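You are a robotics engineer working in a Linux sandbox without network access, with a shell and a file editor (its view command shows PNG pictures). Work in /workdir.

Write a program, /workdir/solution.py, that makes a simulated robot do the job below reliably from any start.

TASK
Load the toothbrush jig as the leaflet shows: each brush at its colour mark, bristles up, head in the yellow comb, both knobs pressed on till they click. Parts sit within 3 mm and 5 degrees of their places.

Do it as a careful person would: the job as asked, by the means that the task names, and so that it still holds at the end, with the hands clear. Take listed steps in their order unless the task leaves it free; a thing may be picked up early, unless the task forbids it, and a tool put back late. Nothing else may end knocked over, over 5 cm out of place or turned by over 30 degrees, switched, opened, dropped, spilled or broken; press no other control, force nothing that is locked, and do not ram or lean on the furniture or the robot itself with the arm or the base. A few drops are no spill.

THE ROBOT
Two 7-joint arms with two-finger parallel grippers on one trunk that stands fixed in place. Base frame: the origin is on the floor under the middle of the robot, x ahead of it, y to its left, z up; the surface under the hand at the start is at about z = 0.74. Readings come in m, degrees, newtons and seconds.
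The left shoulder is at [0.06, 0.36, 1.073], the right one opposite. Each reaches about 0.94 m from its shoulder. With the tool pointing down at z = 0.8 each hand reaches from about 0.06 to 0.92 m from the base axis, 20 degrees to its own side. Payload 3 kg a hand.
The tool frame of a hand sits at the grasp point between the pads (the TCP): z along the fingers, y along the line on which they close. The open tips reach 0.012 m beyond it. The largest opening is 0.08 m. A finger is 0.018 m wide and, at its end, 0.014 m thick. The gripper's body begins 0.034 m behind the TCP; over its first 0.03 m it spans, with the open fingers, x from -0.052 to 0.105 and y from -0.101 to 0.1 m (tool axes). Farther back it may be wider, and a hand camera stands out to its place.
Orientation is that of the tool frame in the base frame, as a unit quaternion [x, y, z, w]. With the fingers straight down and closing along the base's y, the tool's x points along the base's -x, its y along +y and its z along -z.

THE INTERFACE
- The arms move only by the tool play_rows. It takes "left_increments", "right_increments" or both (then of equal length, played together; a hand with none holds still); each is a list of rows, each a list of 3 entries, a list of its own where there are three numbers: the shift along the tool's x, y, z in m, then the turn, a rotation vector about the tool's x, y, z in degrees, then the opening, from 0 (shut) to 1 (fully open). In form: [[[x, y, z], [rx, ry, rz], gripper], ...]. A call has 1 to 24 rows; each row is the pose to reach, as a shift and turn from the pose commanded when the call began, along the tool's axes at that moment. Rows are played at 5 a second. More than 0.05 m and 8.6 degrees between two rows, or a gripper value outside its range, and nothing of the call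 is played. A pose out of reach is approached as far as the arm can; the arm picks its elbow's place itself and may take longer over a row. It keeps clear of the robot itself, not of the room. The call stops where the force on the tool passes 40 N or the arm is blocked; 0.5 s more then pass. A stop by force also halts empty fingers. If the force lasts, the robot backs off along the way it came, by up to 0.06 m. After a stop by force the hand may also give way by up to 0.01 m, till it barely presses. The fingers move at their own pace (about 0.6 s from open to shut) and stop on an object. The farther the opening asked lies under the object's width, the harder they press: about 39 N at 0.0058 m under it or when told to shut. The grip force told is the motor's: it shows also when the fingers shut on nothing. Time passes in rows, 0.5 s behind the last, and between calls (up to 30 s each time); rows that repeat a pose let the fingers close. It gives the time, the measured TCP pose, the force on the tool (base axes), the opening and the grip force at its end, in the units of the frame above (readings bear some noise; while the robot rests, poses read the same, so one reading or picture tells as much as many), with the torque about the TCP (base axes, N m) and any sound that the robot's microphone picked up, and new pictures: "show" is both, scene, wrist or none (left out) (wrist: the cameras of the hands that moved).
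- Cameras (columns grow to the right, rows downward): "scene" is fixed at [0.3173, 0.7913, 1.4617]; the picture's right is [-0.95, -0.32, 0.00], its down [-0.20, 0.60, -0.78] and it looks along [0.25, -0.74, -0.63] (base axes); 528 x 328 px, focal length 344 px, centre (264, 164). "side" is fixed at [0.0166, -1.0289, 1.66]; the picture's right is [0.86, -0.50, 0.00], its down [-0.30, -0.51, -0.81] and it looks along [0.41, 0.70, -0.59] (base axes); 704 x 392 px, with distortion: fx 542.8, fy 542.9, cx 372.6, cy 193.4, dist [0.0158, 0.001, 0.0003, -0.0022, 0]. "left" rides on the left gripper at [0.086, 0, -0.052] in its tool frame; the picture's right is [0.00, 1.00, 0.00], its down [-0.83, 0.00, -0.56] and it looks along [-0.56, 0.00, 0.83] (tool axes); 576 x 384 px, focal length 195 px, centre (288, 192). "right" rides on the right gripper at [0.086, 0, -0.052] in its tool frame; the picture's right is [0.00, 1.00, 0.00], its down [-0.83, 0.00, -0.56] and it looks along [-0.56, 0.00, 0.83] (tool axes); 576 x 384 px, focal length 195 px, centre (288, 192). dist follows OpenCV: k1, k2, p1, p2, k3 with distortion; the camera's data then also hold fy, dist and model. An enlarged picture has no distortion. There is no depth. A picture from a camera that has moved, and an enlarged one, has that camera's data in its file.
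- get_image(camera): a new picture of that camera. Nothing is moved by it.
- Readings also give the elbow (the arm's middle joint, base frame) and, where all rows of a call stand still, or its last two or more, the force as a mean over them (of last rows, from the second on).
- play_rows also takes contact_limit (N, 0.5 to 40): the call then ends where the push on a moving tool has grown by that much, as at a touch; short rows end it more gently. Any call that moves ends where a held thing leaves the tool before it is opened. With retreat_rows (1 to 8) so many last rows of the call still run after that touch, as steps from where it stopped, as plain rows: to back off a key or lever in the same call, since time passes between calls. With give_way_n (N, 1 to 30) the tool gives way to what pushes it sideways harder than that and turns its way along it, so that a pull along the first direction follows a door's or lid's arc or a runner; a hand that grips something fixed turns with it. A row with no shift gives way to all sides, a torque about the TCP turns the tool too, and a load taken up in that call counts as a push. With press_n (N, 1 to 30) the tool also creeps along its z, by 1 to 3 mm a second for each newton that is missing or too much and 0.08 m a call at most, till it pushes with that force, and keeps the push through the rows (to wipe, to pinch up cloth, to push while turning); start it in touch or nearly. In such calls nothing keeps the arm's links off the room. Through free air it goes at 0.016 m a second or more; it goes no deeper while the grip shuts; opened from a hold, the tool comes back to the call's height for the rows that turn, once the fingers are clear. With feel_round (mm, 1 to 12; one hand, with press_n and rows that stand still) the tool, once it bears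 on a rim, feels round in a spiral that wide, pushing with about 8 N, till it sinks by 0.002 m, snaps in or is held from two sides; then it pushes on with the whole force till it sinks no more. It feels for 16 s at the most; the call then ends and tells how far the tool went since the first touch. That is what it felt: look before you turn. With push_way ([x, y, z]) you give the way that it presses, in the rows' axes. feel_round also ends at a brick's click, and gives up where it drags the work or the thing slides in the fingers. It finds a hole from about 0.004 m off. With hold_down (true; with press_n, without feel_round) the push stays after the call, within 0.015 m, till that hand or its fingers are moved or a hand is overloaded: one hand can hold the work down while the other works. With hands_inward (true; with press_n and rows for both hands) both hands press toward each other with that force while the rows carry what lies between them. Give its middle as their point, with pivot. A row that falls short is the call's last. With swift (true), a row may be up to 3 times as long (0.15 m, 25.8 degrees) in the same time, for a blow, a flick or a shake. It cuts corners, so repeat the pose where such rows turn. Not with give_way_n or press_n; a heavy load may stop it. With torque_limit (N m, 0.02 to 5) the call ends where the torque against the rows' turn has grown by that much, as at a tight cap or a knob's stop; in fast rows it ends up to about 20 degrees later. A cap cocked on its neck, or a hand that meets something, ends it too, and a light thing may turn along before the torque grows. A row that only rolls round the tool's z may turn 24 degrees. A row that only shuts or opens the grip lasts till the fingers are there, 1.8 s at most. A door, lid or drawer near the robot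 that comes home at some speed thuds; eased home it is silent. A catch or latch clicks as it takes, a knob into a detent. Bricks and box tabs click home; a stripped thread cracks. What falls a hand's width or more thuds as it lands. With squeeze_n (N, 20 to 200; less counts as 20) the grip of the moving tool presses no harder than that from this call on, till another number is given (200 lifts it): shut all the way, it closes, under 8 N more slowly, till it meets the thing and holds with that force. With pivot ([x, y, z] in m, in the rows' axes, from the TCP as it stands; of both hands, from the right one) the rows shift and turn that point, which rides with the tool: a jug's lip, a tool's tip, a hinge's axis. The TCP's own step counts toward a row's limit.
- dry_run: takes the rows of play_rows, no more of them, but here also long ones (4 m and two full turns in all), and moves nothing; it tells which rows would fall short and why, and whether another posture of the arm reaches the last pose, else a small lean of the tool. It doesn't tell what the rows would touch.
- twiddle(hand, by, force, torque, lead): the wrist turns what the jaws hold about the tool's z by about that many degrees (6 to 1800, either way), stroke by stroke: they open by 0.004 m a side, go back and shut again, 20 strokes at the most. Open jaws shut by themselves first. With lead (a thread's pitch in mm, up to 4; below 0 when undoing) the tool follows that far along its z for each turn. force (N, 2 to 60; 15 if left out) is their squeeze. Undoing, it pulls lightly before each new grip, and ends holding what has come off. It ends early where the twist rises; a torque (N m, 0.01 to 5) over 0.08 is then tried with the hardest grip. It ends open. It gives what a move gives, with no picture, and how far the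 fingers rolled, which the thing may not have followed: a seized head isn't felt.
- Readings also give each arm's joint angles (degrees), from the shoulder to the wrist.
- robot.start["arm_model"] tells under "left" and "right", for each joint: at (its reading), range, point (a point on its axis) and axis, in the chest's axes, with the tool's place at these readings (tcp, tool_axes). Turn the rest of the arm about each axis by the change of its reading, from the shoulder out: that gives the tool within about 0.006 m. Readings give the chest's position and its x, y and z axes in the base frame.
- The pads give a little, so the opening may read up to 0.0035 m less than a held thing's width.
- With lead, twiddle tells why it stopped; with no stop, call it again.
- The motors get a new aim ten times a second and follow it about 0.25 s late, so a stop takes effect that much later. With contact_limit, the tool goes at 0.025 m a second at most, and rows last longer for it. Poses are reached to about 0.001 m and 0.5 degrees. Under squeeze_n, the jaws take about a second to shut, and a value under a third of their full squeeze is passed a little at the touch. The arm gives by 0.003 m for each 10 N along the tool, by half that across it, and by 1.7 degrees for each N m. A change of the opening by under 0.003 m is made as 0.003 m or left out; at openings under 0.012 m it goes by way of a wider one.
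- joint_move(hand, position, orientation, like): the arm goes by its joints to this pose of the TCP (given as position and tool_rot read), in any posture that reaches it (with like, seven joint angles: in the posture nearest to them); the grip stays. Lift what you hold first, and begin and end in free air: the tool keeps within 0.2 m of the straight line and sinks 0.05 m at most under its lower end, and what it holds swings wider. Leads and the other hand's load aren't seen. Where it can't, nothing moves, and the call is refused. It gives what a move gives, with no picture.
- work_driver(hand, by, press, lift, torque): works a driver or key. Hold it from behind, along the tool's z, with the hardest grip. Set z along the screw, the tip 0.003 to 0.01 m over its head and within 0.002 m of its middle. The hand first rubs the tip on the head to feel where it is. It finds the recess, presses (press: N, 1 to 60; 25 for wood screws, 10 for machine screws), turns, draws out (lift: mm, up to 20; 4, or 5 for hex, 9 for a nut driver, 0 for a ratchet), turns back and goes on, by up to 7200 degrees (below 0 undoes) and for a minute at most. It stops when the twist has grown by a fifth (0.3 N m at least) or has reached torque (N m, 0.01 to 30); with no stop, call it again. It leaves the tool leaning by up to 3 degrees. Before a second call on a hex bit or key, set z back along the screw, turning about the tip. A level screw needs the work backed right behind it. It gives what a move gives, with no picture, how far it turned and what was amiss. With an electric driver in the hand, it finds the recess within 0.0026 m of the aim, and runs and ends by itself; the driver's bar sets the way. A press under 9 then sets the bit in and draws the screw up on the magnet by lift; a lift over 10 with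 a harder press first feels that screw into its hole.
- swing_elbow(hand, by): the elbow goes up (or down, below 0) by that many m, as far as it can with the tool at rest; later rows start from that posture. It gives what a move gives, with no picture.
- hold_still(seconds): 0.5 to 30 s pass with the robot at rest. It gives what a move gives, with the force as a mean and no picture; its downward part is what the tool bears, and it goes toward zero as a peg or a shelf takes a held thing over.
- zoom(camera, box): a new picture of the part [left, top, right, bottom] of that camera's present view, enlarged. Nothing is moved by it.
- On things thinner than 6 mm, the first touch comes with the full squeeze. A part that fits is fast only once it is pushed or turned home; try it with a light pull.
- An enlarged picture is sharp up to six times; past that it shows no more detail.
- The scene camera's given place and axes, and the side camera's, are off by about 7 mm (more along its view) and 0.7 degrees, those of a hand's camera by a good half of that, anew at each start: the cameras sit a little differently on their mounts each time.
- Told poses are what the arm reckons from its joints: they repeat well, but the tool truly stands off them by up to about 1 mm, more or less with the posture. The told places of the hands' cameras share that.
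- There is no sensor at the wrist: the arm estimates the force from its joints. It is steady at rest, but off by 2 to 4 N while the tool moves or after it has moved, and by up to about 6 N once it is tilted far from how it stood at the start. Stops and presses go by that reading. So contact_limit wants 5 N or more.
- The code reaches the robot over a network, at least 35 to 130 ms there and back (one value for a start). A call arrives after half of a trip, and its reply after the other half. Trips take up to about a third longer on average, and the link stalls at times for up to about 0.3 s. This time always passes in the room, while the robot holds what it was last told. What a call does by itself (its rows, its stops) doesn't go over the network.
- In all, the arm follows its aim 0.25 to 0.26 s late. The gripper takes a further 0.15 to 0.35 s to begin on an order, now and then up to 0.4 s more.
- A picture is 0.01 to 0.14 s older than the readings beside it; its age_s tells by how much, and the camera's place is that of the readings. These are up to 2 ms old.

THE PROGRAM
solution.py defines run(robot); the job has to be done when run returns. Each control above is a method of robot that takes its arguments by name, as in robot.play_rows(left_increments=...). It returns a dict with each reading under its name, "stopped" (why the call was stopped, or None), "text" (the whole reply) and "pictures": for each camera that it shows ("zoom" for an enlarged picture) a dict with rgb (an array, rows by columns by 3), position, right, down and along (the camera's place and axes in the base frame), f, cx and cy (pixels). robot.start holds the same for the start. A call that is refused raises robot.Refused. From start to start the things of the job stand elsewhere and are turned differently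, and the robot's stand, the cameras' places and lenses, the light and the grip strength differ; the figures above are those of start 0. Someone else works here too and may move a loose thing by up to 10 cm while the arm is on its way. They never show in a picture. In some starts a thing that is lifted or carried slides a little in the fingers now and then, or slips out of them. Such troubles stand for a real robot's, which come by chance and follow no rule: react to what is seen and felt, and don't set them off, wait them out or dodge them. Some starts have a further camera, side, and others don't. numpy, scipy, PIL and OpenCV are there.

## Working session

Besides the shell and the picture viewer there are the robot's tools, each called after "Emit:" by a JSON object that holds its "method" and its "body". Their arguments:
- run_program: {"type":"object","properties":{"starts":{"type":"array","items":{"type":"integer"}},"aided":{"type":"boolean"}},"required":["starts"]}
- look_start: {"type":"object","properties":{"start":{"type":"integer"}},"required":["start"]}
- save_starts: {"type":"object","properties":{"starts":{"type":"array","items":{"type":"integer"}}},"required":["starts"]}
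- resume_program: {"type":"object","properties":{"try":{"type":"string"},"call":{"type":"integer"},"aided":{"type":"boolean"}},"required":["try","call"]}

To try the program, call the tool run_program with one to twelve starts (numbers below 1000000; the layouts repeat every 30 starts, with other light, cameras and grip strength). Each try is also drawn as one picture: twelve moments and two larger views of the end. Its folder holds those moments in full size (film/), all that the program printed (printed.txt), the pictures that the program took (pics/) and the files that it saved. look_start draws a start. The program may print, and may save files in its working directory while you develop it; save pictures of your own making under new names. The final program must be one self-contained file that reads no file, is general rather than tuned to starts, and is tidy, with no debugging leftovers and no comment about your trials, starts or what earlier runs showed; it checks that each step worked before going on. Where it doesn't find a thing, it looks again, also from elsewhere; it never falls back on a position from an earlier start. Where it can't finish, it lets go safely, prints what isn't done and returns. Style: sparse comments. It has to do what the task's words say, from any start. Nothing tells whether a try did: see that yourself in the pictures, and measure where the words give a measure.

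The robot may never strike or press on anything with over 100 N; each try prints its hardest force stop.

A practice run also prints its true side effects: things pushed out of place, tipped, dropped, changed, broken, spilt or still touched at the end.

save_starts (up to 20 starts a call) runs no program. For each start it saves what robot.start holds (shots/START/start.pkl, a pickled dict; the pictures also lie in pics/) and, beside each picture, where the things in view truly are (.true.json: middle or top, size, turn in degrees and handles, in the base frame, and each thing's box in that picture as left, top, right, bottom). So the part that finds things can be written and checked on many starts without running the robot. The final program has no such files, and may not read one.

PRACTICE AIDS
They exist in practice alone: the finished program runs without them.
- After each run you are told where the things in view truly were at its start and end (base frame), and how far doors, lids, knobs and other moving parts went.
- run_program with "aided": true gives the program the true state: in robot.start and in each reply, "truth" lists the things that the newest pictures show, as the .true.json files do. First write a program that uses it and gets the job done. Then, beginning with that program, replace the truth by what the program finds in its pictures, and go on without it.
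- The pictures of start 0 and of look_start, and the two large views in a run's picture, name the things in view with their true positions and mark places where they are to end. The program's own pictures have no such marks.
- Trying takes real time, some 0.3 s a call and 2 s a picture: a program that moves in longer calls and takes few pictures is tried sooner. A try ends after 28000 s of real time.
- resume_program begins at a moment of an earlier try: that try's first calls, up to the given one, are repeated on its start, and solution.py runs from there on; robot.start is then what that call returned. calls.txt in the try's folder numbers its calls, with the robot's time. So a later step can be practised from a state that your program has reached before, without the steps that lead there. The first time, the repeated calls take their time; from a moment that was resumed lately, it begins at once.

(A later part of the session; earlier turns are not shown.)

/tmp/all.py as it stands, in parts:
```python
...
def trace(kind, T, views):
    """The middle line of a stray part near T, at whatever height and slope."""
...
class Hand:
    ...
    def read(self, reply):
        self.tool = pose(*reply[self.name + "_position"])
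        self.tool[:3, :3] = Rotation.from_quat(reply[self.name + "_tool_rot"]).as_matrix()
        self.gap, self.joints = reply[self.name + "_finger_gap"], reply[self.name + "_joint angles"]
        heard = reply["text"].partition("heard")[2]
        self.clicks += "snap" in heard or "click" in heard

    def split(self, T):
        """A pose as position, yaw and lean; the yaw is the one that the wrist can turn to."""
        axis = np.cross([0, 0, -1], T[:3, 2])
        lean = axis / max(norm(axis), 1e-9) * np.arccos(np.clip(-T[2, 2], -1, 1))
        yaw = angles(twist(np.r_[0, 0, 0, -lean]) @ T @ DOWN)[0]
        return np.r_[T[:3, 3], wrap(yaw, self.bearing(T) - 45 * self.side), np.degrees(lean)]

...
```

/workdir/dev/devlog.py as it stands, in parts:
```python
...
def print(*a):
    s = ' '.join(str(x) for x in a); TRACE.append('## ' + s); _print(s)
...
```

```bash
cd /workdir && cat > dev/offc.py <<'E'
import sys,glob,re,ast,numpy as np
rows=[]
want=sys.argv[1]
for r in sorted(g for p in sys.argv[2:] for g in glob.glob('/workdir/runs/'+p+'*')):
    try: L=open(r+'/trace.txt').read().split('\n')
    except: continue
    kind=None; aim=False; z=[]
    for i,l in enumerate(L):
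        if not l.startswith('#'): t=l.split()[0] if l else 0; continue
        w=l.split()
        if w[1]=='gauge': kind=w[3]; col=w[2]; g=l; aim=False
        if w[1]=='aim': aim=True; z=[]; A=l
        if w[1]=='off' and aim and kind==want:
            z.append(ast.literal_eval(l[l.index('['):]))
        if w[1]=='check' and z and w[3]==want:
            nxt=[ast.literal_eval(x[x.index('['):])[2] for x in L[i:] if x.startswith('#  off')][:4]
            rows.append((r[-12:],t,col,[v[2] for v in z],z[-1][:2],l[9:].split(want)[1],'aim',A[7:],'next',nxt)); z=[]
Z=np.array([r[3][-1] for r in rows]); print(len(Z),np.histogram(Z,[-3,-2,-1.5,-1,-.5,0,.5,1,1.5,2,2.5,9]))
for r in rows:
    if max(r[3])>0.9: print(*r)
E
python3 dev/offc.py comb 02 03 04 05 | sed 's/, /,/g'
```

```text
236 (array([ 3,10,18,35,62,61,21, 8,13, 5, 0]),array([-3. ,-2. ,-1.5,-1. ,-0.5, 0. , 0.5, 1. , 1.5, 2. , 2.5,
        9. ]))
s/022_start3 112.9 blue [4.11,4.11,-0.29] [-0.47,-0.27]  0.92 [-0.53,-0.25,0.0,0.03,-0.0,0.0] aim 0.98 [0.04,-0.02,-0.01,-0.0,-0.0,0.0] next [-0.75,-0.47,0.23,0.06]
/023_start10 154.0 blue [3.91,0.21] [-0.55,0.21]  0.91 [-0.76,0.51,0.0,0.06,-0.0,0.0] aim 0.96 [0.08,-0.07,-0.38,0.02,-0.0,0.0] next [-0.42,3.82,-0.38,-0.1]
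/023_start10 205.0 yellow [3.82,-0.38] [-0.72,-0.92]  0.86 [-0.73,-0.81,0.0,0.15,-0.0,0.0] aim 0.77 [-0.05,0.21,0.28,-0.02,-0.0,0.0] next [-0.1,0.14,-0.01,0.17]
s/023_start5 100.1 blue [4.79,0.28] [0.46,-0.34]  0.89 [0.1,-0.3,0.0,0.11,-0.0,0.0] aim 0.99 [-0.13,0.16,0.02,0.03,-0.0,0.0] next [0.42,0.15,1.36,0.58]
s/023_start6 265.4 blue [4.39,0.29] [0.21,-0.76]  0.87 [0.53,-0.69,0.0,-0.01,-0.0,0.0] aim 0.96 [-0.42,0.29,-0.39,0.07,-0.0,0.0] next [-0.54,-0.03,0.02]
s/023_start7 186.8 yellow [4.02,1.71] [0.05,-0.14]  0.9 [0.03,-0.21,0.0,0.08,-0.0,0.0] aim 0.79 [0.32,0.14,-0.01,-0.1,-0.0,0.0] next [-0.06,-0.1,-0.13,-0.11]
s/023_start8 169.6 blue [7.35,2.35,-0.45] [0.07,-0.17]  0.91 [0.68,-0.23,0.0,0.18,-0.0,0.0] aim 0.98 [-0.05,-0.07,0.15,-0.03,-0.0,0.0] next []
s/023_start9 146.2 yellow [6.14,0.44] [-0.29,-0.56]  0.88 [0.12,-0.41,0.0,-0.05,-0.0,0.0] aim 0.82 [-0.18,-0.28,0.36,-0.02,-0.0,0.0] next [0.29,-0.16,-0.2,-0.31]
s/027_start8 117.9 blue [5.55,1.65] [-0.28,0.2]  0.95 [0.77,-0.15,0.0,0.01,-0.0,0.0] aim 0.96 [0.33,0.04,0.15,0.02,-0.0,0.0] next [0.84,-0.03,-1.09,-0.02]
s/028_start2 115.8 blue [3.84,0.24] [-0.05,-0.7]  0.87 [0.62,-0.65,0.0,0.06,-0.0,0.0] aim 0.66 [0.36,0.07,-0.44,-0.03,-0.0,0.0] next [-0.01,3.64,-0.76,0.06]
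s/028_start2 170.7 yellow [3.64,-0.76] [-0.74,-0.23]  0.86 [0.02,-0.31,0.0,-0.19,-0.0,0.0] aim 0.87 [0.17,-0.11,0.36,0.08,-0.0,0.0] next [0.06,-0.11,-0.18,1.51]
s/028_start9 112.4 blue [5.62,2.61,1.41] [-0.25,-0.52]  0.9 [0.15,-0.43,0.0,0.04,-0.0,0.0] aim 0.99 [-0.23,0.03,-0.21,-0.02,-0.0,0.0] next [0.23,-0.31,-0.09,0.02]
s/029_start1 106.8 blue [3.74,2.84,-0.06] [0.19,0.22]  0.91 [0.22,-0.31,0.0,0.05,-0.0,0.0] aim 0.98 [0.32,0.14,-0.15,0.05,-0.0,0.0] next [0.44,3.48,1.88,-0.21]
s/029_start1 166.9 yellow [3.48,1.88] [-0.71,0.04]  0.86 [-0.84,-0.31,0.0,-0.14,-0.0,0.0] aim 0.75 [0.33,0.1,0.32,0.13,-0.0,0.0] next [-0.21,-0.06,0.02,0.24]
/029_start18 93.7 blue [4.47,0.27] [-0.87,-0.49]  0.9 [-0.9,-0.57,0.0,0.08,-0.0,0.0] aim 0.97 [-0.08,0.14,-0.17,-0.07,-0.0,0.0] next [0.25,2.99,-0.21,-0.54]
/029_start18 151.4 yellow [2.99,-0.21] [-0.47,-0.75]  0.87 [-0.42,-0.5,0.0,0.04,-0.0,0.0] aim 0.89 [-0.15,-0.33,0.21,-0.07,-0.0,0.0] next [-0.54,0.59,0.33,0.7]
/029_start24 125.6 blue [4.02,0.32] [-0.2,-0.52]  0.89 [-0.16,-0.56,0.0,0.06,-0.0,0.0] aim 0.88 [0.09,-0.12,-0.21,-0.04,-0.0,0.0] next [0.21,0.49,-0.28,-0.1]
/032_start15 111.1 blue [6.88,-0.02] [-0.34,-0.26]  0.92 [-0.07,-0.24,0.0,0.0,-0.0,0.0] aim 1.0 [-0.09,-0.41,0.02,-0.0,-0.0,0.0] next [0.36,5.65,0.25,-0.07]
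/032_start15 168.3 yellow [5.65,0.25] [0.62,-0.76]  0.89 [1.94,-0.81,0.0,-0.04,-0.0,0.0] aim 0.9 [0.15,-0.3,0.25,-0.01,-0.0,0.0] next [-0.07,3.01,0.01,-0.25]
/032_start22 113.6 blue [4.58,4.28,3.28,2.08] [0.18,-0.39]  0.88 [-0.04,-0.38,0.0,0.09,-0.0,0.0] aim 1.0 [-0.03,0.13,-0.28,-0.08,-0.0,0.0] next [0.35,3.06,-0.14,0.14]
/032_start22 163.1 yellow [3.06,-0.14] [-0.5,-0.58]  0.84 [0.43,-0.68,0.0,-0.12,-0.0,0.0] aim 0.85 [-0.02,-0.27,0.24,0.03,-0.0,0.0] next [0.14,0.1,-0.36,-0.09]
/032_start24 195.1 blue [8.37,0.27] [0.4,0.2]  0.89 [0.19,0.04,0.0,0.2,-0.0,0.0] aim 0.79 [0.28,0.6,-0.37,-0.1,-0.0,0.0] next [0.84,4.45,1.75,0.41]
/032_start24 245.6 yellow [4.45,1.75] [-0.08,-0.3]  0.87 [0.09,-0.32,0.0,-0.01,-0.0,0.0] aim 0.84 [0.04,-0.37,-0.14,-0.05,-0.0,0.0] next [0.41,0.9,0.25,0.32]
/032_start25 110.8 blue [3.47,1.57] [-0.34,-0.58]  0.91 [-0.46,-0.37,0.0,0.14,-0.0,0.0] aim 1.0 [0.59,0.45,-0.18,-0.08,-0.0,0.0] next [2.13,-0.16,0.17,0.1]
/032_start28 111.6 blue [4.41,0.21] [0.08,-0.01]  0.88 [0.42,-0.09,0.0,0.03,-0.0,0.0] aim 0.95 [-0.0,0.26,-0.31,0.04,-0.0,0.0] next [-0.12,-0.61,0.07,0.11]
s/032_start7 113.1 blue [7.8,-0.1] [0.0,-0.31]  0.92 [-0.32,-0.17,0.0,0.11,-0.0,0.0] aim 0.94 [0.15,0.21,0.1,0.11,-0.0,0.0] next [-0.09,6.85,-0.65,-0.36]
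s/032_start7 204.6 yellow [6.85,-0.65] [-0.79,-0.21]  0.92 [-0.61,-0.41,0.0,0.01,-0.0,0.0] aim 0.81 [0.43,0.1,-0.05,-0.13,-0.0,0.0] next [-0.36,0.23,-0.12,0.01]
/033_start33 166.9 yellow [6.51,-1.19] [-0.74,-0.7]  0.91 [1.62,-0.75,0.0,-0.06,-0.0,0.0] aim 0.83 [-0.16,-0.05,0.84,0.09,-0.0,0.0] next [-0.18,0.21,0.03,0.41]
/033_start34 213.8 yellow [3.11,0.59] [-1.02,-0.15]  0.97 [-0.24,0.03,0.0,0.15,-0.0,0.0] aim 0.84 [-0.16,0.14,0.4,0.01,-0.0,0.0] next [0.06,-0.11,0.07,0.47]
/033_start41 160.6 yellow [7.16,-0.94] [0.54,-0.24]  0.9 [-0.56,-0.76,0.0,0.03,-0.0,0.0] aim 0.74 [-0.17,0.28,-0.34,0.05,-0.0,0.0] next [-0.18,0.17,-0.19,0.19]
/033_start42 106.8 blue [3.87,0.67] [0.4,-0.65]  0.9 [0.4,-0.43,0.0,0.1,-0.0,0.0] aim 0.62 [0.26,0.26,0.14,-0.05,-0.0,0.0] next [0.92,2.75,2.75,-1.54]
/033_start42 243.4 yellow [2.75,2.75,-1.54] [-0.54,-1.01]  0.92 [1.05,-0.96,0.0,-0.04,-0.0,0.0] aim 0.82 [0.11,-0.17,0.27,0.03,-0.0,0.0] next [-0.09,-0.28,0.06,-0.14]
/033_start43 110.5 blue [4.97,0.88] [0.1,0.23]  0.93 [-0.33,-0.33,0.0,-0.12,-0.0,0.0] aim 0.92 [-0.2,0.07,-0.07,0.07,-0.0,0.0] next [0.58,3.62,2.52,2.53]
/033_start43 175.0 yellow [3.62,2.52,2.53,-1.56] [-1.66,0.38]  0.93 [0.92,0.04,0.0,0.03,-0.0,0.0] aim 0.8 [-0.34,0.24,0.18,0.02,-0.0,0.0] next [-0.67,0.23,-0.03,-0.12]
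/033_start44 117.8 blue [4.3,0.2] [-0.45,-0.6]  0.89 [-0.69,-0.38,0.0,-0.01,-0.0,0.0] aim 0.95 [-0.06,-0.22,-0.3,0.02,-0.0,0.0] next [2.28,2.27,-1.81,-0.33]
/033_start44 146.8 yellow [2.28,2.27,-1.81] [-1.17,-0.8]  0.92 [1.01,-0.59,0.0,0.08,-0.0,0.0] aim 0.85 [-0.53,-0.39,0.1,-0.04,-0.0,0.0] next [-0.33,-0.04,2.51,-0.05]
/033_start46 113.2 blue [4.22,2.41,0.61] [0.16,-0.34]  0.92 [-0.22,-0.34,0.0,-0.09,-0.0,0.0] aim 0.99 [-0.11,-0.05,-0.21,0.08,-0.0,0.0] next [-0.59,2.99,-0.41,0.48]
/033_start46 176.0 yellow [2.99,-0.41] [-0.6,-0.15]  0.91 [-0.26,-0.28,0.0,0.02,-0.0,0.0] aim 0.81 [-0.03,0.04,0.11,-0.04,-0.0,0.0] next [0.48,0.12,0.4,-0.01]
/034_start35 106.7 blue [3.95,-0.35] [0.41,-0.43]  0.9 [0.28,-0.31,0.0,0.11,-0.0,0.0] aim 1.0 [0.02,0.26,0.15,0.07,-0.0,0.0] next [0.9,-0.97,-0.23,0.3]
/034_start47 159.8 yellow [2.47,2.58,-0.42] [-1.26,0.39]  0.96 [0.78,-0.07,0.0,-0.11,-0.0,0.0] aim 0.82 [-0.4,0.12,0.19,-0.01,-0.0,0.0] next [-0.15,0.42,0.27,-0.11]
/034_start49 111.9 blue [5.0,0.61] [-0.38,-0.32]  0.89 [-0.76,-0.69,0.0,0.08,-0.0,0.0] aim 0.92 [0.03,-0.14,-0.81,-0.01,-0.0,0.0] next [0.19,0.06,0.04,0.35]
/034_start50 143.5 blue [4.29,0.89] [-0.21,-0.52]  0.91 [0.24,-0.11,0.0,0.13,-0.0,0.0] aim 0.68 [0.35,0.31,-0.1,-0.01,-0.0,0.0] next [-0.79,2.99,-0.98,0.05]
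/034_start50 204.2 yellow [2.99,-0.98] [1.38,-0.77]  0.92 [-0.47,-0.81,0.0,0.0,-0.0,0.0] aim 0.68 [0.11,0.37,-0.12,0.04,-0.0,0.0] next [0.05,0.43,0.17,-0.03]
/034_start53 109.7 blue [4.09,-0.12] [-0.82,-0.27]  0.92 [-0.82,-0.85,0.0,0.03,-0.0,0.0] aim 0.92 [0.14,-0.16,0.02,0.01,-0.0,0.0] next [-0.54,7.78,-0.52,-0.1]
/034_start53 159.2 yellow [7.78,-0.52] [-0.67,-0.4]  0.93 [-1.06,-0.8,0.0,0.03,-0.0,0.0] aim 0.81 [-0.42,0.3,0.12,-0.03,-0.0,0.0] next [-0.1,-0.22,0.09,-0.08]
/034_start56 316.9 yellow [6.14,-0.57] [-1.55,-0.44]  0.92 [-0.06,-0.34,0.0,-0.01,-0.0,0.0] aim 0.79 [-0.05,0.01,0.34,0.11,-0.0,0.0] next [0.06,-0.91,-0.32,0.02]
/034_start57 197.2 blue [4.31,0.11] [-0.46,-0.44]  0.9 [-0.71,-0.45,0.0,0.19,-0.0,0.0] aim 0.94 [0.04,0.08,-0.31,-0.03,-0.0,0.0] next [4.75,-0.31,-0.2,-0.15]
/034_start57 222.2 yellow [4.75,-0.31] [0.45,-0.11]  0.91 [0.06,-0.25,0.0,-0.03,-0.0,0.0] aim 0.83 [-0.47,0.27,0.03,-0.11,-0.0,0.0] next [-0.2,-0.15,1.7,-0.15]
/034_start59 114.3 blue [7.58,-0.32] [0.35,0.02]  0.93 [0.33,0.37,0.0,-0.04,-0.0,0.0] aim 0.94 [0.04,-0.35,0.22,0.05,-0.0,0.0] next [0.45,-0.76,0.06,0.69]
/035_start61 334.9 blue [4.53,2.63,0.33] [-0.05,-0.21]  0.91 [-0.46,-0.55,0.0,-0.03,-0.0,0.0] aim 0.97 [0.06,-0.38,-0.43,0.06,-0.0,0.0] next [-0.32,-0.12,2.14,-1.75]
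/035_start61 482.6 yellow [2.14,-1.75] [-1.11,-0.31]  0.9 [1.72,-0.87,0.0,0.0,-0.0,0.0] aim 0.8 [-0.2,-0.31,0.53,0.06,-0.0,0.0] next [0.04,-0.9,0.74,-0.27]
/035_start62 271.3 blue [4.21,2.71,0.81] [0.1,-0.07]  0.88 [0.19,-0.04,0.0,0.1,-0.0,0.0] aim 0.96 [-0.06,-0.24,-0.31,-0.05,-0.0,0.0] next [-0.13,2.59,2.59,2.59]
/035_start62 330.9 yellow [2.59,2.59,2.59,-1.7] [-1.41,-0.28]  0.93 [1.02,-0.29,0.0,-0.05,-0.0,0.0] aim 0.8 [-0.08,0.1,0.18,-0.0,-0.0,0.0] next [-0.79,-0.03,-0.29,0.07]
/035_start63 292.9 blue [4.56,0.36] [-0.53,-0.46]  0.9 [-1.35,-0.25,0.0,-0.14,-0.0,0.0] aim 0.95 [0.22,-0.17,-0.76,0.09,-0.0,0.0] next [3.9,-0.4,0.59,2.08]
/035_start63 315.6 blue [3.9,-0.4] [-0.35,-0.34]  0.9 [0.24,-0.19,0.0,-0.15,-0.0,0.0] aim 0.95 [0.01,-0.04,-0.66,0.03,-0.0,0.0] next [0.59,2.08,1.88,2.6]
/035_start63 372.8 yellow [2.08,1.88] [-0.35,-0.17]  0.91 [-0.38,-1.23,0.0,0.05,-0.0,0.0] aim 0.78 [-0.5,-0.19,0.51,-0.05,-0.0,0.0] next [2.6,1.41,0.21,-0.07]
/035_start64 267.2 yellow [7.08,6.98,-1.12] [-2.28,-0.5]  0.9 [-0.1,-0.92,0.0,0.04,-0.0,0.0] aim 0.8 [0.05,-0.47,-0.07,-0.02,-0.0,0.0] next [7.18,3.64,-1.06,0.06]
/035_start64 292.2 yellow [7.18,3.64,-1.06] [-1.39,-0.25]  0.88 [0.6,-0.43,0.0,0.1,-0.0,0.0] aim 0.71 [-0.07,-0.2,-0.22,0.04,-0.0,0.0] next [0.06,-0.23,-0.08,-0.2]
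/035_start65 342.6 blue [7.25,-0.26] [-0.56,-0.25]  0.93 [-0.47,-0.34,0.0,-0.15,-0.0,0.0] aim 1.0 [0.13,0.03,-0.07,0.01,-0.0,0.0] next [0.92,3.42,-0.89,0.45]
/035_start65 392.9 yellow [3.42,-0.89] [0.5,-0.32]  0.93 [-0.21,-0.32,0.0,0.13,-0.0,0.0] aim 0.74 [0.1,0.27,0.09,-0.07,-0.0,0.0] next [0.45,-1.72,-1.11,0.01]
/036_start62 107.9 blue [2.54,0.64] [0.07,0.05]  0.87 [0.91,-0.16,0.0,0.13,-0.0,0.0] aim 0.94 [-0.04,-0.17,-0.54,-0.1,-0.0,0.0] next [0.5,0.4,6.48,0.28]
/036_start62 302.7 yellow [6.48,0.28] [-0.85,-0.97]  0.94 [0.06,-0.97,0.0,0.09,-0.0,0.0] aim 0.78 [-0.3,-0.04,0.29,-0.11,-0.0,0.0] next [3.3,-0.99,0.01,-0.31]
/036_start62 323.8 yellow [3.3,-0.99] [-0.17,-0.48]  0.93 [0.89,-0.32,0.0,-0.1,-0.0,0.0] aim 0.84 [0.0,-0.12,0.26,0.02,-0.0,0.0] next [0.01,-0.31,-0.3,0.02]
/036_start64 115.3 blue [4.37,0.68] [-0.25,-0.44]  0.94 [-0.36,-0.93,0.0,0.0,-0.0,0.0] aim 0.98 [-0.23,-0.45,-0.18,-0.01,-0.0,0.0] next [0.38,0.11,-0.86,7.08]
/036_start64 500.1 yellow [7.08,-0.92] [-1.35,-0.37]  0.9 [1.22,-0.71,0.0,-0.16,-0.0,0.0] aim 0.81 [-0.27,-0.35,-0.16,0.06,-0.0,0.0] next [-0.11,0.18,-0.0,-0.19]
/036_start66 587.9 blue [4.16,4.06,4.06,0.06] [-0.47,-0.73]  0.91 [-0.57,-0.66,0.0,0.04,-0.0,0.0] aim 0.96 [0.18,0.19,-0.06,0.01,-0.0,0.0] next [-0.83,5.52,-1.2,-0.1]
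/036_start66 1145.3 yellow [5.52,-1.2] [-0.56,-0.72]  0.88 [0.76,-0.81,0.0,-0.02,-0.0,0.0] aim 0.79 [-0.66,-0.47,0.18,-0.1,-0.0,0.0] next [-0.1,0.53,0.54,3.22]
/036_start67 542.5 yellow [2.77,-0.62] [1.02,-0.87]  0.91 [-0.6,-0.87,0.0,0.02,-0.0,0.0] aim 0.82 [0.09,0.12,0.2,-0.0,-0.0,0.0] next [2.81,-1.48,-0.29,0.18]
/036_start67 564.3 yellow [2.81,-1.48] [0.66,-0.54]  0.91 [-1.19,-0.5,0.0,0.09,-0.0,0.0] aim 0.85 [0.29,0.43,0.26,-0.01,-0.0,0.0] next [-0.29,0.18,0.25,6.31]
/036_start68 121.4 blue [4.6,2.31,1.01] [0.76,-0.08]  0.93 [0.02,-0.39,0.0,-0.01,-0.0,0.0] aim 0.7 [0.2,-0.34,0.1,0.07,-0.0,0.0] next [1.36,-1.07,2.51,-1.79]
/036_start68 313.8 yellow [2.51,-1.79] [-0.81,-0.27]  0.92 [0.86,-0.87,0.0,0.1,-0.0,0.0] aim 0.88 [-0.23,-0.4,0.55,-0.05,-0.0,0.0] next [-0.72,0.08,0.2,-0.26]
/036_start69 116.5 blue [4.68,4.58,0.48] [0.38,-0.41]  0.88 [0.49,-0.29,0.0,0.07,-0.0,0.0] aim 0.98 [-0.03,0.04,-0.48,-0.03,-0.0,0.0] next [0.82,-0.31,2.36,2.36]
/036_start69 315.4 yellow [2.36,2.36,-1.72] [-0.99,-0.94]  0.93 [2.11,-0.66,0.0,0.01,-0.0,0.0] aim 0.81 [0.01,-0.21,0.64,0.0,-0.0,0.0] next [2.69,-1.18,0.25,0.14]
/036_start69 338.1 yellow [2.69,-1.18] [-0.44,-0.56]  0.92 [0.53,-0.56,0.0,0.07,-0.0,0.0] aim 0.78 [-0.07,-0.04,0.16,-0.01,-0.0,0.0] next [0.25,0.14,-0.07,-0.2]
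/036_start70 369.3 blue [4.34,-0.07] [-0.66,-0.24]  0.91 [-0.4,-0.48,0.0,-0.09,-0.0,0.0] aim 0.97 [0.04,-0.38,-0.03,-0.03,-0.0,0.0] next [0.45,0.63,3.28,-0.34]
/036_start70 436.2 yellow [3.28,-0.34] [0.01,0.06]  0.91 [-1.08,0.08,0.0,0.18,-0.0,0.0] aim 0.81 [-0.01,0.36,-0.01,-0.18,-0.0,0.0] next [0.04,-0.32,1.16,0.61]
/036_start71 696.3 yellow [3.03,3.33,0.11] [-0.75,-0.24]  0.89 [0.41,-0.57,0.0,-0.05,-0.0,0.0] aim 0.78 [-0.28,-0.38,0.11,0.1,-0.0,0.0] next [5.97,2.31,-2.05,0.16]
/036_start71 723.2 yellow [5.97,2.31,-2.05] [-0.6,-0.14]  0.9 [1.19,-0.47,0.0,0.01,-0.0,0.0] aim 0.78 [-0.32,-0.17,0.33,0.1,-0.0,0.0] next [0.16,-0.61,0.29,-1.45]
/037_start62 114.6 blue [8.04,4.04,0.34] [0.01,0.2]  0.87 [0.24,0.29,0.0,0.11,-0.0,0.0] aim 0.96 [0.16,0.05,-0.24,-0.06,-0.0,0.0] next [0.64,0.33,6.0,-2.09]
/037_start62 315.0 yellow [6.0,-2.09] [-1.17,-0.67]  0.93 [1.86,-0.86,0.0,0.09,-0.0,0.0] aim 0.81 [-0.95,-0.03,0.69,-0.25,-0.0,0.0] next [2.41,-1.55,-0.02,-0.55]
/037_start62 337.0 yellow [2.41,-1.55] [-1.6,-0.57]  0.95 [0.8,-0.61,0.0,0.04,-0.0,0.0] aim 0.83 [-0.2,0.16,0.4,-0.04,-0.0,0.0] next [-0.02,-0.55,-1.39,-0.61]
/037_start66 108.8 blue [3.34,-0.16] [-0.11,-0.81]  0.91 [-0.04,-0.33,0.0,0.05,-0.0,0.0] aim 0.95 [0.07,0.39,0.06,0.03,-0.0,0.0] next [-1.35,0.22,-1.07,-0.36]
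/037_start66 501.7 yellow [2.66,-1.12] [-1.44,-0.98]  0.85 [1.98,-1.1,0.0,-0.0,-0.0,0.0] aim 0.68 [-0.59,-0.34,0.38,0.06,-0.0,0.0] next [2.39,1.02,-0.04,0.32]
/037_start66 522.1 yellow [2.39,1.02] [-1.54,-0.49]  0.9 [1.23,-0.46,0.0,-0.07,-0.0,0.0] aim 0.68 [-0.4,-0.51,0.08,0.04,-0.0,0.0] next [-0.04,0.32,4.85,1.28]
/037_start67 205.9 blue [3.56,-0.64] [-0.07,-0.53]  0.91 [-0.05,-0.38,0.0,0.01,-0.0,0.0] aim 0.97 [-0.27,-0.22,-0.07,0.02,-0.0,0.0] next [-0.6,2.72,-0.68,-0.56]
/037_start67 289.6 yellow [2.72,-0.68] [0.55,-0.2]  0.94 [-0.7,-0.15,0.0,0.03,-0.0,0.0] aim 0.81 [-0.25,0.03,0.19,-0.08,-0.0,0.0] next [-0.56,-0.02,0.06,-0.19]
/037_start69 372.6 blue [4.22,4.02,4.02,-0.08] [-0.22,-0.49]  0.88 [-0.04,-0.21,0.0,0.12,-0.0,0.0] aim 0.95 [-0.01,0.44,-0.23,-0.06,-0.0,0.0] next [-0.1,2.82,0.83,0.34]
/037_start69 509.5 yellow [2.82,0.83] [-1.18,-0.4]  0.91 [0.77,-0.55,0.0,-0.02,-0.0,0.0] aim 0.8 [0.2,-0.07,0.14,0.1,-0.0,0.0] next [0.34,-0.18,-0.78,-0.06]
/037_start70 116.2 blue [4.22,0.12] [-0.64,-0.7]  0.91 [-0.55,-0.44,0.0,0.05,-0.0,0.0] aim 0.77 [-0.2,-0.61,-0.15,-0.12,-0.0,0.0] next [4.61,0.31,0.58,1.51]
/037_start70 137.4 blue [4.61,0.31] [-0.66,-0.21]  0.92 [-0.97,-0.31,0.0,-0.13,-0.0,0.0] aim 0.95 [-0.02,-0.34,-0.65,-0.07,-0.0,0.0] next [0.58,1.51,-0.92,3.39]
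/037_start70 633.9 yellow [3.39,0.29] [0.35,-0.94]  0.92 [-0.53,-1.18,0.0,0.19,-0.0,0.0] aim 0.83 [-0.09,0.04,0.51,-0.04,-0.0,0.0] next [0.4,0.02,1.55,-0.21]
/037_start71 115.3 blue [4.04,2.24,0.44] [0.26,-0.13]  0.91 [-0.2,-0.17,0.0,0.22,-0.0,0.0] aim 0.96 [0.32,0.39,0.26,-0.16,-0.0,0.0] next [-0.23,-1.67,-0.36,6.56]
/037_start71 440.8 yellow [6.56,-1.43] [-1.41,-0.22]  0.91 [1.12,-0.47,0.0,-0.2,-0.0,0.0] aim 0.8 [-0.01,-0.3,-0.12,0.12,-0.0,0.0] next [0.07,-0.93,-0.02,-0.22]
/037_start72 217.9 blue [7.77,-0.13] [0.49,0.14]  0.92 [-0.05,0.17,0.0,-0.05,-0.0,0.0] aim 0.96 [0.38,0.32,-0.17,-0.04,-0.0,0.0] next [4.35,0.15,-0.81,2.5]
/037_start72 240.6 blue [4.35,0.15] [-0.36,-0.58]  0.91 [-0.3,-0.54,0.0,0.05,-0.0,0.0] aim 0.94 [0.17,0.43,-0.42,0.0,-0.0,0.0] next [-0.81,2.5,-1.5,2.25]
/037_start72 372.6 yellow [2.5,-1.5] [-0.56,-0.16]  0.91 [2.21,-0.39,0.0,-0.09,-0.0,0.0] aim 0.83 [-0.01,-0.29,0.58,0.01,-0.0,0.0] next [2.25,2.25,-0.32,0.29]
/037_start72 398.4 yellow [2.25,2.25,-0.32] [-1.34,-0.03]  0.91 [0.97,-0.22,0.0,-0.06,-0.0,0.0] aim 0.83 [-0.18,0.03,0.73,0.05,-0.0,0.0] next [0.29,-0.11,0.01,-0.51]
/037_start73 461.8 blue [3.87,0.18] [-0.52,-0.01]  0.96 [-0.28,-0.39,0.0,0.04,-0.0,0.0] aim 0.96 [-0.23,-0.09,0.02,0.03,-0.0,0.0] next [-0.84,2.74,-1.14,2.97]
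/037_start73 518.3 yellow [2.74,-1.14] [-0.68,-0.22]  0.92 [1.48,-0.68,0.0,0.07,-0.0,0.0] aim 0.78 [-0.42,-0.35,0.06,-0.02,-0.0,0.0] next [2.97,2.77,-1.42,-0.03]
/037_start73 543.5 yellow [2.97,2.77,-1.42] [-0.96,-0.46]  0.94 [1.39,-0.58,0.0,-0.02,-0.0,0.0] aim 0.78 [-0.47,-0.19,-0.02,0.01,-0.0,0.0] next [-0.03,0.12,-0.01]
/038_start66 648.6 yellow [6.21,-0.86] [0.96,0.36]  0.86 [-0.65,0.91,0.0,0.15,-0.0,0.0] aim 0.82 [-0.82,-0.37,0.25,-0.07,-0.0,0.0] next [-0.38,0.79,-0.89,0.0]
/038_start69 359.5 yellow [6.94,-0.26] [-0.37,-0.44]  0.92 [-0.19,-0.5,0.0,0.07,-0.0,0.0] aim 0.79 [0.16,-0.21,0.26,0.06,-0.0,0.0] next [-0.1,0.02,-0.18,0.16]
/038_start70 403.7 blue [4.08,0.48] [-0.21,-0.51]  0.9 [-1.01,-0.58,0.0,-0.09,-0.0,0.0] aim 0.94 [-0.34,-0.49,-0.58,-0.05,-0.0,0.0] next [1.19,-0.45,6.67,-0.83]
/038_start70 471.2 yellow [6.67,-0.83] [-0.61,-0.89]  0.88 [-0.47,-1.09,0.0,-0.03,-0.0,0.0] aim 0.87 [-0.25,0.14,0.84,0.01,-0.0,0.0] next [0.11,-0.21,0.12,-1.5]
/038_start73 115.8 blue [8.3,0.5] [-0.23,-0.1]  0.93 [-0.33,-0.46,0.0,0.12,-0.0,0.0] aim 0.95 [-0.25,-0.4,-0.4,-0.0,-0.0,0.0] next [0.25,-1.27,2.51,-0.58]
/038_start73 347.0 yellow [2.51,-0.58] [-0.39,-0.16]  0.91 [0.72,-0.6,0.0,-0.06,-0.0,0.0] aim 0.77 [-0.29,-0.22,-0.33,0.03,-0.0,0.0] next [-0.26,-0.01,-0.02,0.15]
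/038_start74 367.7 blue [3.89,-0.72] [-0.85,-0.33]  0.95 [-0.13,-0.14,0.0,-0.05,-0.0,0.0] aim 1.0 [0.17,-0.3,0.12,0.06,-0.0,0.0] next [-0.19,2.51,2.41,-1.58]
/038_start74 413.8 yellow [2.51,2.41,-1.58] [-1.66,-0.04]  0.89 [1.49,-0.17,0.0,-0.07,-0.0,0.0] aim 0.8 [-0.16,-0.16,0.31,-0.05,-0.0,0.0] next [-0.13,-0.09,-0.0,1.36]
/038_start75 122.2 blue [8.51,0.2] [-0.78,-0.2]  0.87 [-1.54,-0.19,0.0,-0.05,-0.0,0.0] aim 0.96 [0.3,0.25,-0.4,0.04,-0.0,0.0] next [0.58,0.16,2.3,2.19]
/038_start75 352.2 yellow [2.3,2.19] [0.33,-0.22]  0.93 [0.03,-0.35,0.0,-0.06,-0.0,0.0] aim 0.83 [-0.01,0.01,0.59,0.04,-0.0,0.0] next [3.07,-0.72,-0.04,0.24]
/038_start75 375.4 yellow [3.07,-0.72] [-1.68,-0.44]  0.95 [0.41,-0.6,0.0,0.0,-0.0,0.0] aim 0.85 [-0.26,-0.06,0.02,-0.06,-0.0,0.0] next [-0.04,0.24,0.11,0.75]
/038_start76 116.5 blue [4.12,-0.18] [-0.69,-0.61]  0.92 [-0.53,-0.82,0.0,0.11,-0.0,0.0] aim 0.94 [-0.26,-0.07,-0.12,-0.1,-0.0,0.0] next [-1.16,-0.95,-0.47,3.34]
/038_start76 635.2 yellow [3.34,-0.25] [0.0,0.7]  0.9 [-1.08,0.53,0.0,0.15,-0.0,0.0] aim 0.82 [0.19,0.24,0.32,-0.12,-0.0,0.0] next [7.15,1.13,-0.06,-0.08]
/038_start76 654.6 yellow [7.15,1.13] [1.24,0.24]  0.93 [-0.78,0.06,0.0,-0.01,-0.0,0.0] aim 0.81 [-0.04,0.24,-0.05,-0.03,-0.0,0.0] next [-0.06,-0.08,0.19,-0.17]
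/038_start77 116.7 blue [4.84,4.74,1.43] [0.2,-0.73]  0.91 [0.33,-0.48,0.0,0.04,-0.0,0.0] aim 0.92 [-0.25,0.11,-0.53,0.02,-0.0,0.0] next [-0.58,-1.12,3.49,-0.3]
/038_start77 315.8 yellow [3.49,-0.3] [0.2,-0.31]  0.87 [0.77,0.08,0.0,-0.07,-0.0,0.0] aim 0.77 [0.11,0.05,0.4,0.23,-0.0,0.0] next [2.07,-1.89,-0.34,-0.01]
/038_start77 336.8 yellow [2.07,-1.89] [-1.82,-0.39]  0.86 [2.0,-0.32,0.0,-0.04,-0.0,0.0] aim 0.8 [0.29,-0.16,0.79,0.24,-0.0,0.0] next [-0.34,-0.01,0.27,0.39]
/039_start78 269.3 yellow [2.86,1.68] [1.26,-0.25]  0.91 [-0.66,-0.43,0.0,0.11,-0.0,0.0] aim 0.81 [0.07,0.23,-0.35,0.05,-0.0,0.0] next [2.33,-0.28,0.21,-0.31]
/039_start79 416.9 blue [7.86,-0.04] [-0.7,-0.26]  0.9 [-0.73,-0.35,0.0,0.01,-0.0,0.0] aim 0.96 [0.26,-0.01,-0.06,0.04,-0.0,0.0] next [0.35,-0.05,-1.14,-0.22]
/039_start79 799.1 yellow [3.87,2.57,0.87] [-0.32,-0.65]  0.92 [-0.44,-0.6,0.0,-0.03,-0.0,0.0] aim 0.77 [-0.29,0.09,0.23,0.05,-0.0,0.0] next [0.05,0.23,0.28,-0.31]
/039_start80 624.2 yellow [2.6,-0.7] [0.33,-0.47]  0.89 [-0.45,-0.68,0.0,0.17,-0.0,0.0] aim 0.73 [0.19,0.24,0.31,-0.21,-0.0,0.0] next [-0.88,1.16,0.31,0.11]
/039_start81 116.2 blue [8.21,0.3] [-0.21,-0.03]  0.96 [-0.64,-0.63,0.0,0.04,-0.0,0.0] aim 0.93 [-0.31,0.13,-0.1,-0.0,-0.0,0.0] next [-1.2,2.38,-1.31,2.78]
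/039_start81 270.1 yellow [2.38,-1.31] [-1.03,-0.48]  0.92 [0.37,-0.69,0.0,-0.02,-0.0,0.0] aim 0.82 [-0.7,-0.31,0.22,0.01,-0.0,0.0] next [2.78,-1.09,0.36,0.01]
/039_start81 292.3 yellow [2.78,-1.09] [-0.9,0.25]  0.91 [0.62,-0.2,0.0,-0.12,-0.0,0.0] aim 0.79 [-0.56,-0.37,0.21,0.09,-0.0,0.0] next [0.36,0.01,0.29,0.2]
/039_start82 191.5 blue [4.23,0.53] [0.22,-0.11]  0.91 [0.12,-0.42,0.0,0.05,-0.0,0.0] aim 0.97 [0.13,0.08,-0.03,0.02,-0.0,0.0] next [7.78,-0.02,-0.23,-0.74]
/039_start82 211.8 blue [7.78,-0.02] [-0.48,-0.15]  0.88 [-0.5,-0.19,0.0,0.12,-0.0,0.0] aim 0.96 [0.09,-0.06,-0.21,-0.0,-0.0,0.0] next [-0.23,-0.74,0.2,2.93]
/039_start82 575.4 yellow [2.93,1.74] [-1.04,-0.52]  0.88 [1.38,-0.72,0.0,-0.0,-0.0,0.0] aim 0.74 [-0.34,-0.03,0.49,0.04,-0.0,0.0] next [-0.25,-0.59,-0.31,-0.2]
/039_start83 117.7 blue [8.33,0.53] [-0.02,-0.22]  0.91 [-0.63,-0.49,0.0,0.06,-0.0,0.0] aim 0.95 [-0.31,-0.27,-0.43,-0.01,-0.0,0.0] next [2.61,-0.5,0.87,-0.69]
/039_start83 704.7 yellow [3.65,-0.45] [0.38,-0.25]  0.92 [-0.35,-0.21,0.0,0.09,-0.0,0.0] aim 0.68 [0.1,0.29,-0.51,-0.11,-0.0,0.0] next [-0.1,-0.19,-0.08,0.07]
/040_start84 137.8 blue [7.55,-0.15] [0.04,0.29]  0.93 [-0.4,-0.2,0.0,0.02,-0.0,0.0] aim 0.94 [-0.37,0.26,-0.21,0.01,-0.0,0.0] next [7.78,-0.12,1.29,1.3]
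/040_start84 159.3 blue [7.78,-0.12] [-0.48,0.31]  0.93 [-0.92,0.01,0.0,0.09,-0.0,0.0] aim 0.93 [-0.18,0.35,-0.2,-0.06,-0.0,0.0] next [1.29,1.3,0.53,6.6]
/040_start84 471.4 yellow [6.6,-1.3] [-0.68,-0.58]  0.88 [0.82,-0.83,0.0,-0.06,-0.0,0.0] aim 0.8 [-0.35,-0.07,0.51,0.08,-0.0,0.0] next [1.83,0.0,0.04,0.3]
/040_start85 157.8 blue [3.84,-0.26] [-0.56,-0.61]  0.9 [-0.21,-0.28,0.0,0.03,-0.0,0.0] aim 0.96 [0.22,0.11,-0.2,-0.06,-0.0,0.0] next [0.02,0.41,-0.72,2.06]
/040_start85 526.2 yellow [2.06,-2.03] [-0.9,-1.07]  0.96 [2.06,-0.79,0.0,-0.0,-0.0,0.0] aim 0.81 [0.06,-0.51,0.65,-0.01,-0.0,0.0] next [0.02,0.16,-0.1,-0.16]
/040_start86 316.4 blue [7.65,0.05] [-0.36,-0.14]  0.94 [-0.14,-0.47,0.0,-0.07,-0.0,0.0] aim 0.94 [0.18,-0.13,-0.06,0.01,-0.0,0.0] next [-0.05,-1.13,-0.98,-0.75]
/040_start87 113.0 blue [4.18,-0.02] [-0.76,-0.6]  0.93 [-0.56,-0.9,0.0,0.04,-0.0,0.0] aim 1.0 [-0.05,0.26,0.02,0.0,-0.0,0.0] next [-0.88,3.17,-1.25,2.53]
/040_start87 576.1 yellow [3.17,-1.25] [0.24,-0.27]  0.94 [-0.66,-0.24,0.0,0.12,-0.0,0.0] aim 0.78 [0.3,0.49,0.12,-0.09,-0.0,0.0] next [2.53,-0.37,3.61,-0.89]
/040_start87 827.7 yellow [3.61,-0.89] [-0.23,-0.71]  0.93 [-1.04,-0.59,0.0,-0.08,-0.0,0.0] aim 0.84 [-0.39,0.38,0.09,0.04,-0.0,0.0] next [0.11,0.08,0.05,-0.56]
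/040_start88 332.1 blue [4.46,2.66,2.06] [-0.16,-0.1]  0.93 [-0.55,-0.21,0.0,-0.09,-0.0,0.0] aim 0.95 [-0.16,-0.33,-0.46,0.02,-0.0,0.0] next [3.54,2.34,1.84,3.07]
/040_start88 357.0 blue [3.54,2.34,1.84] [0.54,-0.06]  0.93 [0.19,-0.42,0.0,-0.02,-0.0,0.0] aim 0.96 [-0.26,-0.28,-0.3,-0.05,-0.0,0.0] next [3.07,1.19,0.29,0.42]
/040_start88 381.4 yellow [3.07,1.19] [-1.21,-0.1]  0.94 [0.89,-0.28,0.0,0.02,-0.0,0.0] aim 0.76 [-0.37,-0.36,0.03,-0.06,-0.0,0.0] next [0.29,0.42,6.79,-1.61]
/040_start89 472.7 yellow [6.62,-1.37] [-0.82,-0.49]  0.89 [2.2,-0.99,0.0,-0.04,-0.0,0.0] aim 0.78 [0.2,-0.13,0.86,0.07,-0.0,0.0] next [-0.68,-1.02,1.9,1.9]
/040_start89 715.3 yellow [1.9,1.9] [0.41,-0.74]  0.9 [-0.0,-1.03,0.0,-0.16,-0.0,0.0] aim 0.75 [-0.21,0.02,0.81,0.07,-0.0,0.0] next [2.8,1.3,4.99,3.85]
042_start103 186.5 blue [3.81,-0.49] [-0.21,-0.13]  0.93 [-0.04,-0.18,0.0,0.01,-0.0,0.0] aim 0.99 [0.27,-0.11,0.09,0.04,-0.0,0.0] next [0.61,2.1,2.1,2.25]
042_start103 249.4 yellow [2.1,2.1] [0.52,-0.7]  0.91 [0.7,-1.02,0.0,0.12,-0.0,0.0] aim 0.9 [-0.65,-0.31,0.13,-0.04,-0.0,0.0] next [2.25,5.36,-0.06,0.07]
042_start110 430.7 yellow [7.02,0.32] [-0.22,-0.43]  0.9 [-0.27,-0.4,0.0,0.01,-0.0,0.0] aim 0.85 [-0.03,0.63,0.18,-0.06,-0.0,0.0] next [0.14,0.63,0.35,0.76]
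048_start101 131.9 blue [4.29,4.19,0.39] [0.57,-0.98]  0.88 [0.75,-1.02,0.0,0.13,-0.0,0.0] aim 0.86 [0.19,0.25,-0.39,0.01,-0.0,0.0] next [0.05,3.31,-0.99,0.03]
048_start101 180.1 yellow [3.31,-0.99] [-0.03,-0.32]  0.88 [-1.25,-0.7,0.0,-0.01,-0.0,0.0] aim 0.86 [-0.03,0.5,0.21,-0.09,-0.0,0.0] next [0.03,-0.35,-0.02,0.23]
048_start103 115.4 blue [7.53,-0.47] [-0.34,-0.12]  0.92 [-0.09,-0.28,0.0,-0.1,-0.0,0.0] aim 0.98 [-0.05,-0.29,0.07,0.01,-0.0,0.0] next [-0.83,-0.71,0.16,0.13]
048_start104 112.8 blue [8.1,0.3] [-0.69,-0.39]  0.96 [-0.07,-0.23,0.0,-0.01,-0.0,0.0] aim 0.99 [0.12,-0.25,0.0,0.01,-0.0,0.0] next [0.02,-0.15,0.02,-0.16]
048_start106 126.7 blue [4.21,0.11] [-0.39,-0.39]  0.92 [-0.16,-0.54,0.0,0.08,-0.0,0.0] aim 1.0 [-0.37,0.06,-0.21,-0.01,-0.0,0.0] next [-0.3,2.99,-0.91,-0.27]
048_start106 192.6 yellow [2.99,-0.91] [-0.42,0.02]  0.86 [0.8,0.52,0.0,0.16,-0.0,0.0] aim 0.81 [-0.28,0.48,0.45,-0.1,-0.0,0.0] next [-0.27,-0.75,0.0,0.04]
049_start104 117.0 blue [7.49,3.89,-0.22] [-0.51,-0.22]  0.94 [0.01,-0.45,0.0,-0.02,-0.0,0.0] aim 0.98 [0.26,-0.17,-0.09,0.03,-0.0,0.0] next [7.35,-1.26,0.15,0.19]
049_start104 141.9 yellow [7.35,-1.26] [-0.02,-0.21]  0.95 [1.59,-0.43,0.0,-0.03,-0.0,0.0] aim 0.8 [0.31,-0.3,0.19,0.03,-0.0,0.0] next [0.15,0.19,0.09,0.19]
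049_start107 144.9 yellow [1.6] [-0.53,0.07]  0.93 [0.93,-0.67,0.0,0.02,-0.0,0.0] aim 0.74 [-0.05,0.18,0.32,-0.02,-0.0,0.0] next [0.01,0.04,-0.1,-0.12]
049_start109 108.1 blue [4.15,-0.05] [-0.44,-0.1]  0.9 [-0.34,-0.37,0.0,0.02,-0.0,0.0] aim 0.95 [0.08,-0.37,-0.05,0.03,-0.0,0.0] next [0.12,3.59,-0.52,1.12]
049_start109 327.4 yellow [3.59,-0.52] [-0.96,0.5]  0.94 [-0.16,0.55,0.0,0.11,-0.0,0.0] aim 0.8 [0.19,0.15,0.14,-0.07,-0.0,0.0] next [1.12,0.1,-1.87,0.51]
049_start110 106.1 blue [5.24,1.84] [-0.57,-0.07]  0.89 [0.45,-0.3,0.0,0.09,-0.0,0.0] aim 1.0 [0.12,0.15,-0.74,-0.08,-0.0,0.0] next [0.7,7.17,0.47,0.07]
049_start110 163.8 yellow [7.17,0.47] [0.27,-0.19]  0.9 [-0.53,-0.51,0.0,0.17,-0.0,0.0] aim 0.84 [-0.1,0.34,-0.03,-0.11,-0.0,0.0] next [0.07,0.63,0.01,0.02]
049_start113 116.6 blue [4.98,1.98] [0.16,-0.54]  0.9 [-0.05,-0.52,0.0,0.02,-0.0,0.0] aim 0.93 [0.02,-0.2,-0.28,0.02,-0.0,0.0] next [-1.02,-0.93,2.86,2.66]
049_start113 750.0 yellow [2.86,2.66,-0.4] [1.59,-1.04]  0.9 [-0.36,-0.62,0.0,0.02,-0.0,0.0] aim 0.79 [-0.12,-0.29,0.09,0.01,-0.0,0.0] next [0.87,-0.15,1.16,-0.1]
049_start116 176.8 yellow [4.52,-0.77] [0.25,0.13]  0.94 [-1.11,0.27,0.0,-0.06,-0.0,0.0] aim 0.79 [-0.48,-0.08,0.24,0.01,-0.0,0.0] next [0.33,-0.07,0.17,1.31]
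050_start102 158.5 yellow [2.36,2.16] [-0.73,-0.36]  0.91 [-1.14,-0.5,0.0,-0.06,-0.0,0.0] aim 0.73 [-0.18,-0.25,0.22,-0.02,-0.0,0.0] next [2.55,2.0,-1.27,-0.18]
050_start107 117.7 blue [4.13,4.13,4.33,0.03] [0.33,-0.62]  0.88 [0.41,-0.35,0.0,0.11,-0.0,0.0] aim 0.97 [-0.05,0.25,-0.03,-0.05,-0.0,0.0] next [-0.75,2.83,-0.97,0.24]
050_start107 243.1 yellow [2.83,-0.97] [-0.76,-0.36]  0.94 [0.51,-0.58,0.0,0.15,-0.0,0.0] aim 0.81 [-0.26,-0.13,0.39,0.02,-0.0,0.0] next [0.24,0.02,0.27,-0.33]
050_start116 112.5 blue [5.04,3.14,1.04] [-0.63,-0.82]  0.9 [-0.57,-0.73,0.0,0.06,-0.0,0.0] aim 0.98 [0.1,0.28,-0.24,-0.04,-0.0,0.0] next [0.52,7.16,-0.63,-0.08]
050_start116 163.8 yellow [7.16,-0.63] [-0.52,-0.16]  0.92 [0.39,-0.39,0.0,0.03,-0.0,0.0] aim 0.77 [-0.34,-0.11,0.19,0.03,-0.0,0.0] next [-0.08,-0.1,-0.1,-0.04]
050_start117 126.6 yellow [4.13,-1.0] [-0.28,-0.46]  0.88 [-1.09,0.06,0.0,-0.08,-0.0,0.0] aim 0.78 [-0.54,-0.48,0.36,0.07,-0.0,0.0] next [0.18,-0.21,-0.22,-0.01]
050_start119 206.1 blue [4.03,1.43] [-0.3,-0.71]  0.9 [-0.05,-0.53,0.0,-0.06,-0.0,0.0] aim 0.97 [-0.19,-0.26,-0.13,0.01,-0.0,0.0] next [-0.15,3.64,0.55,0.41]
050_start119 260.2 yellow [3.64,0.55] [0.13,0.49]  0.95 [-0.91,0.81,0.0,-0.01,-0.0,0.0] aim 0.77 [0.17,-0.2,-0.02,0.07,-0.0,0.0] next [0.41,-0.19,0.02,-0.13]
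```

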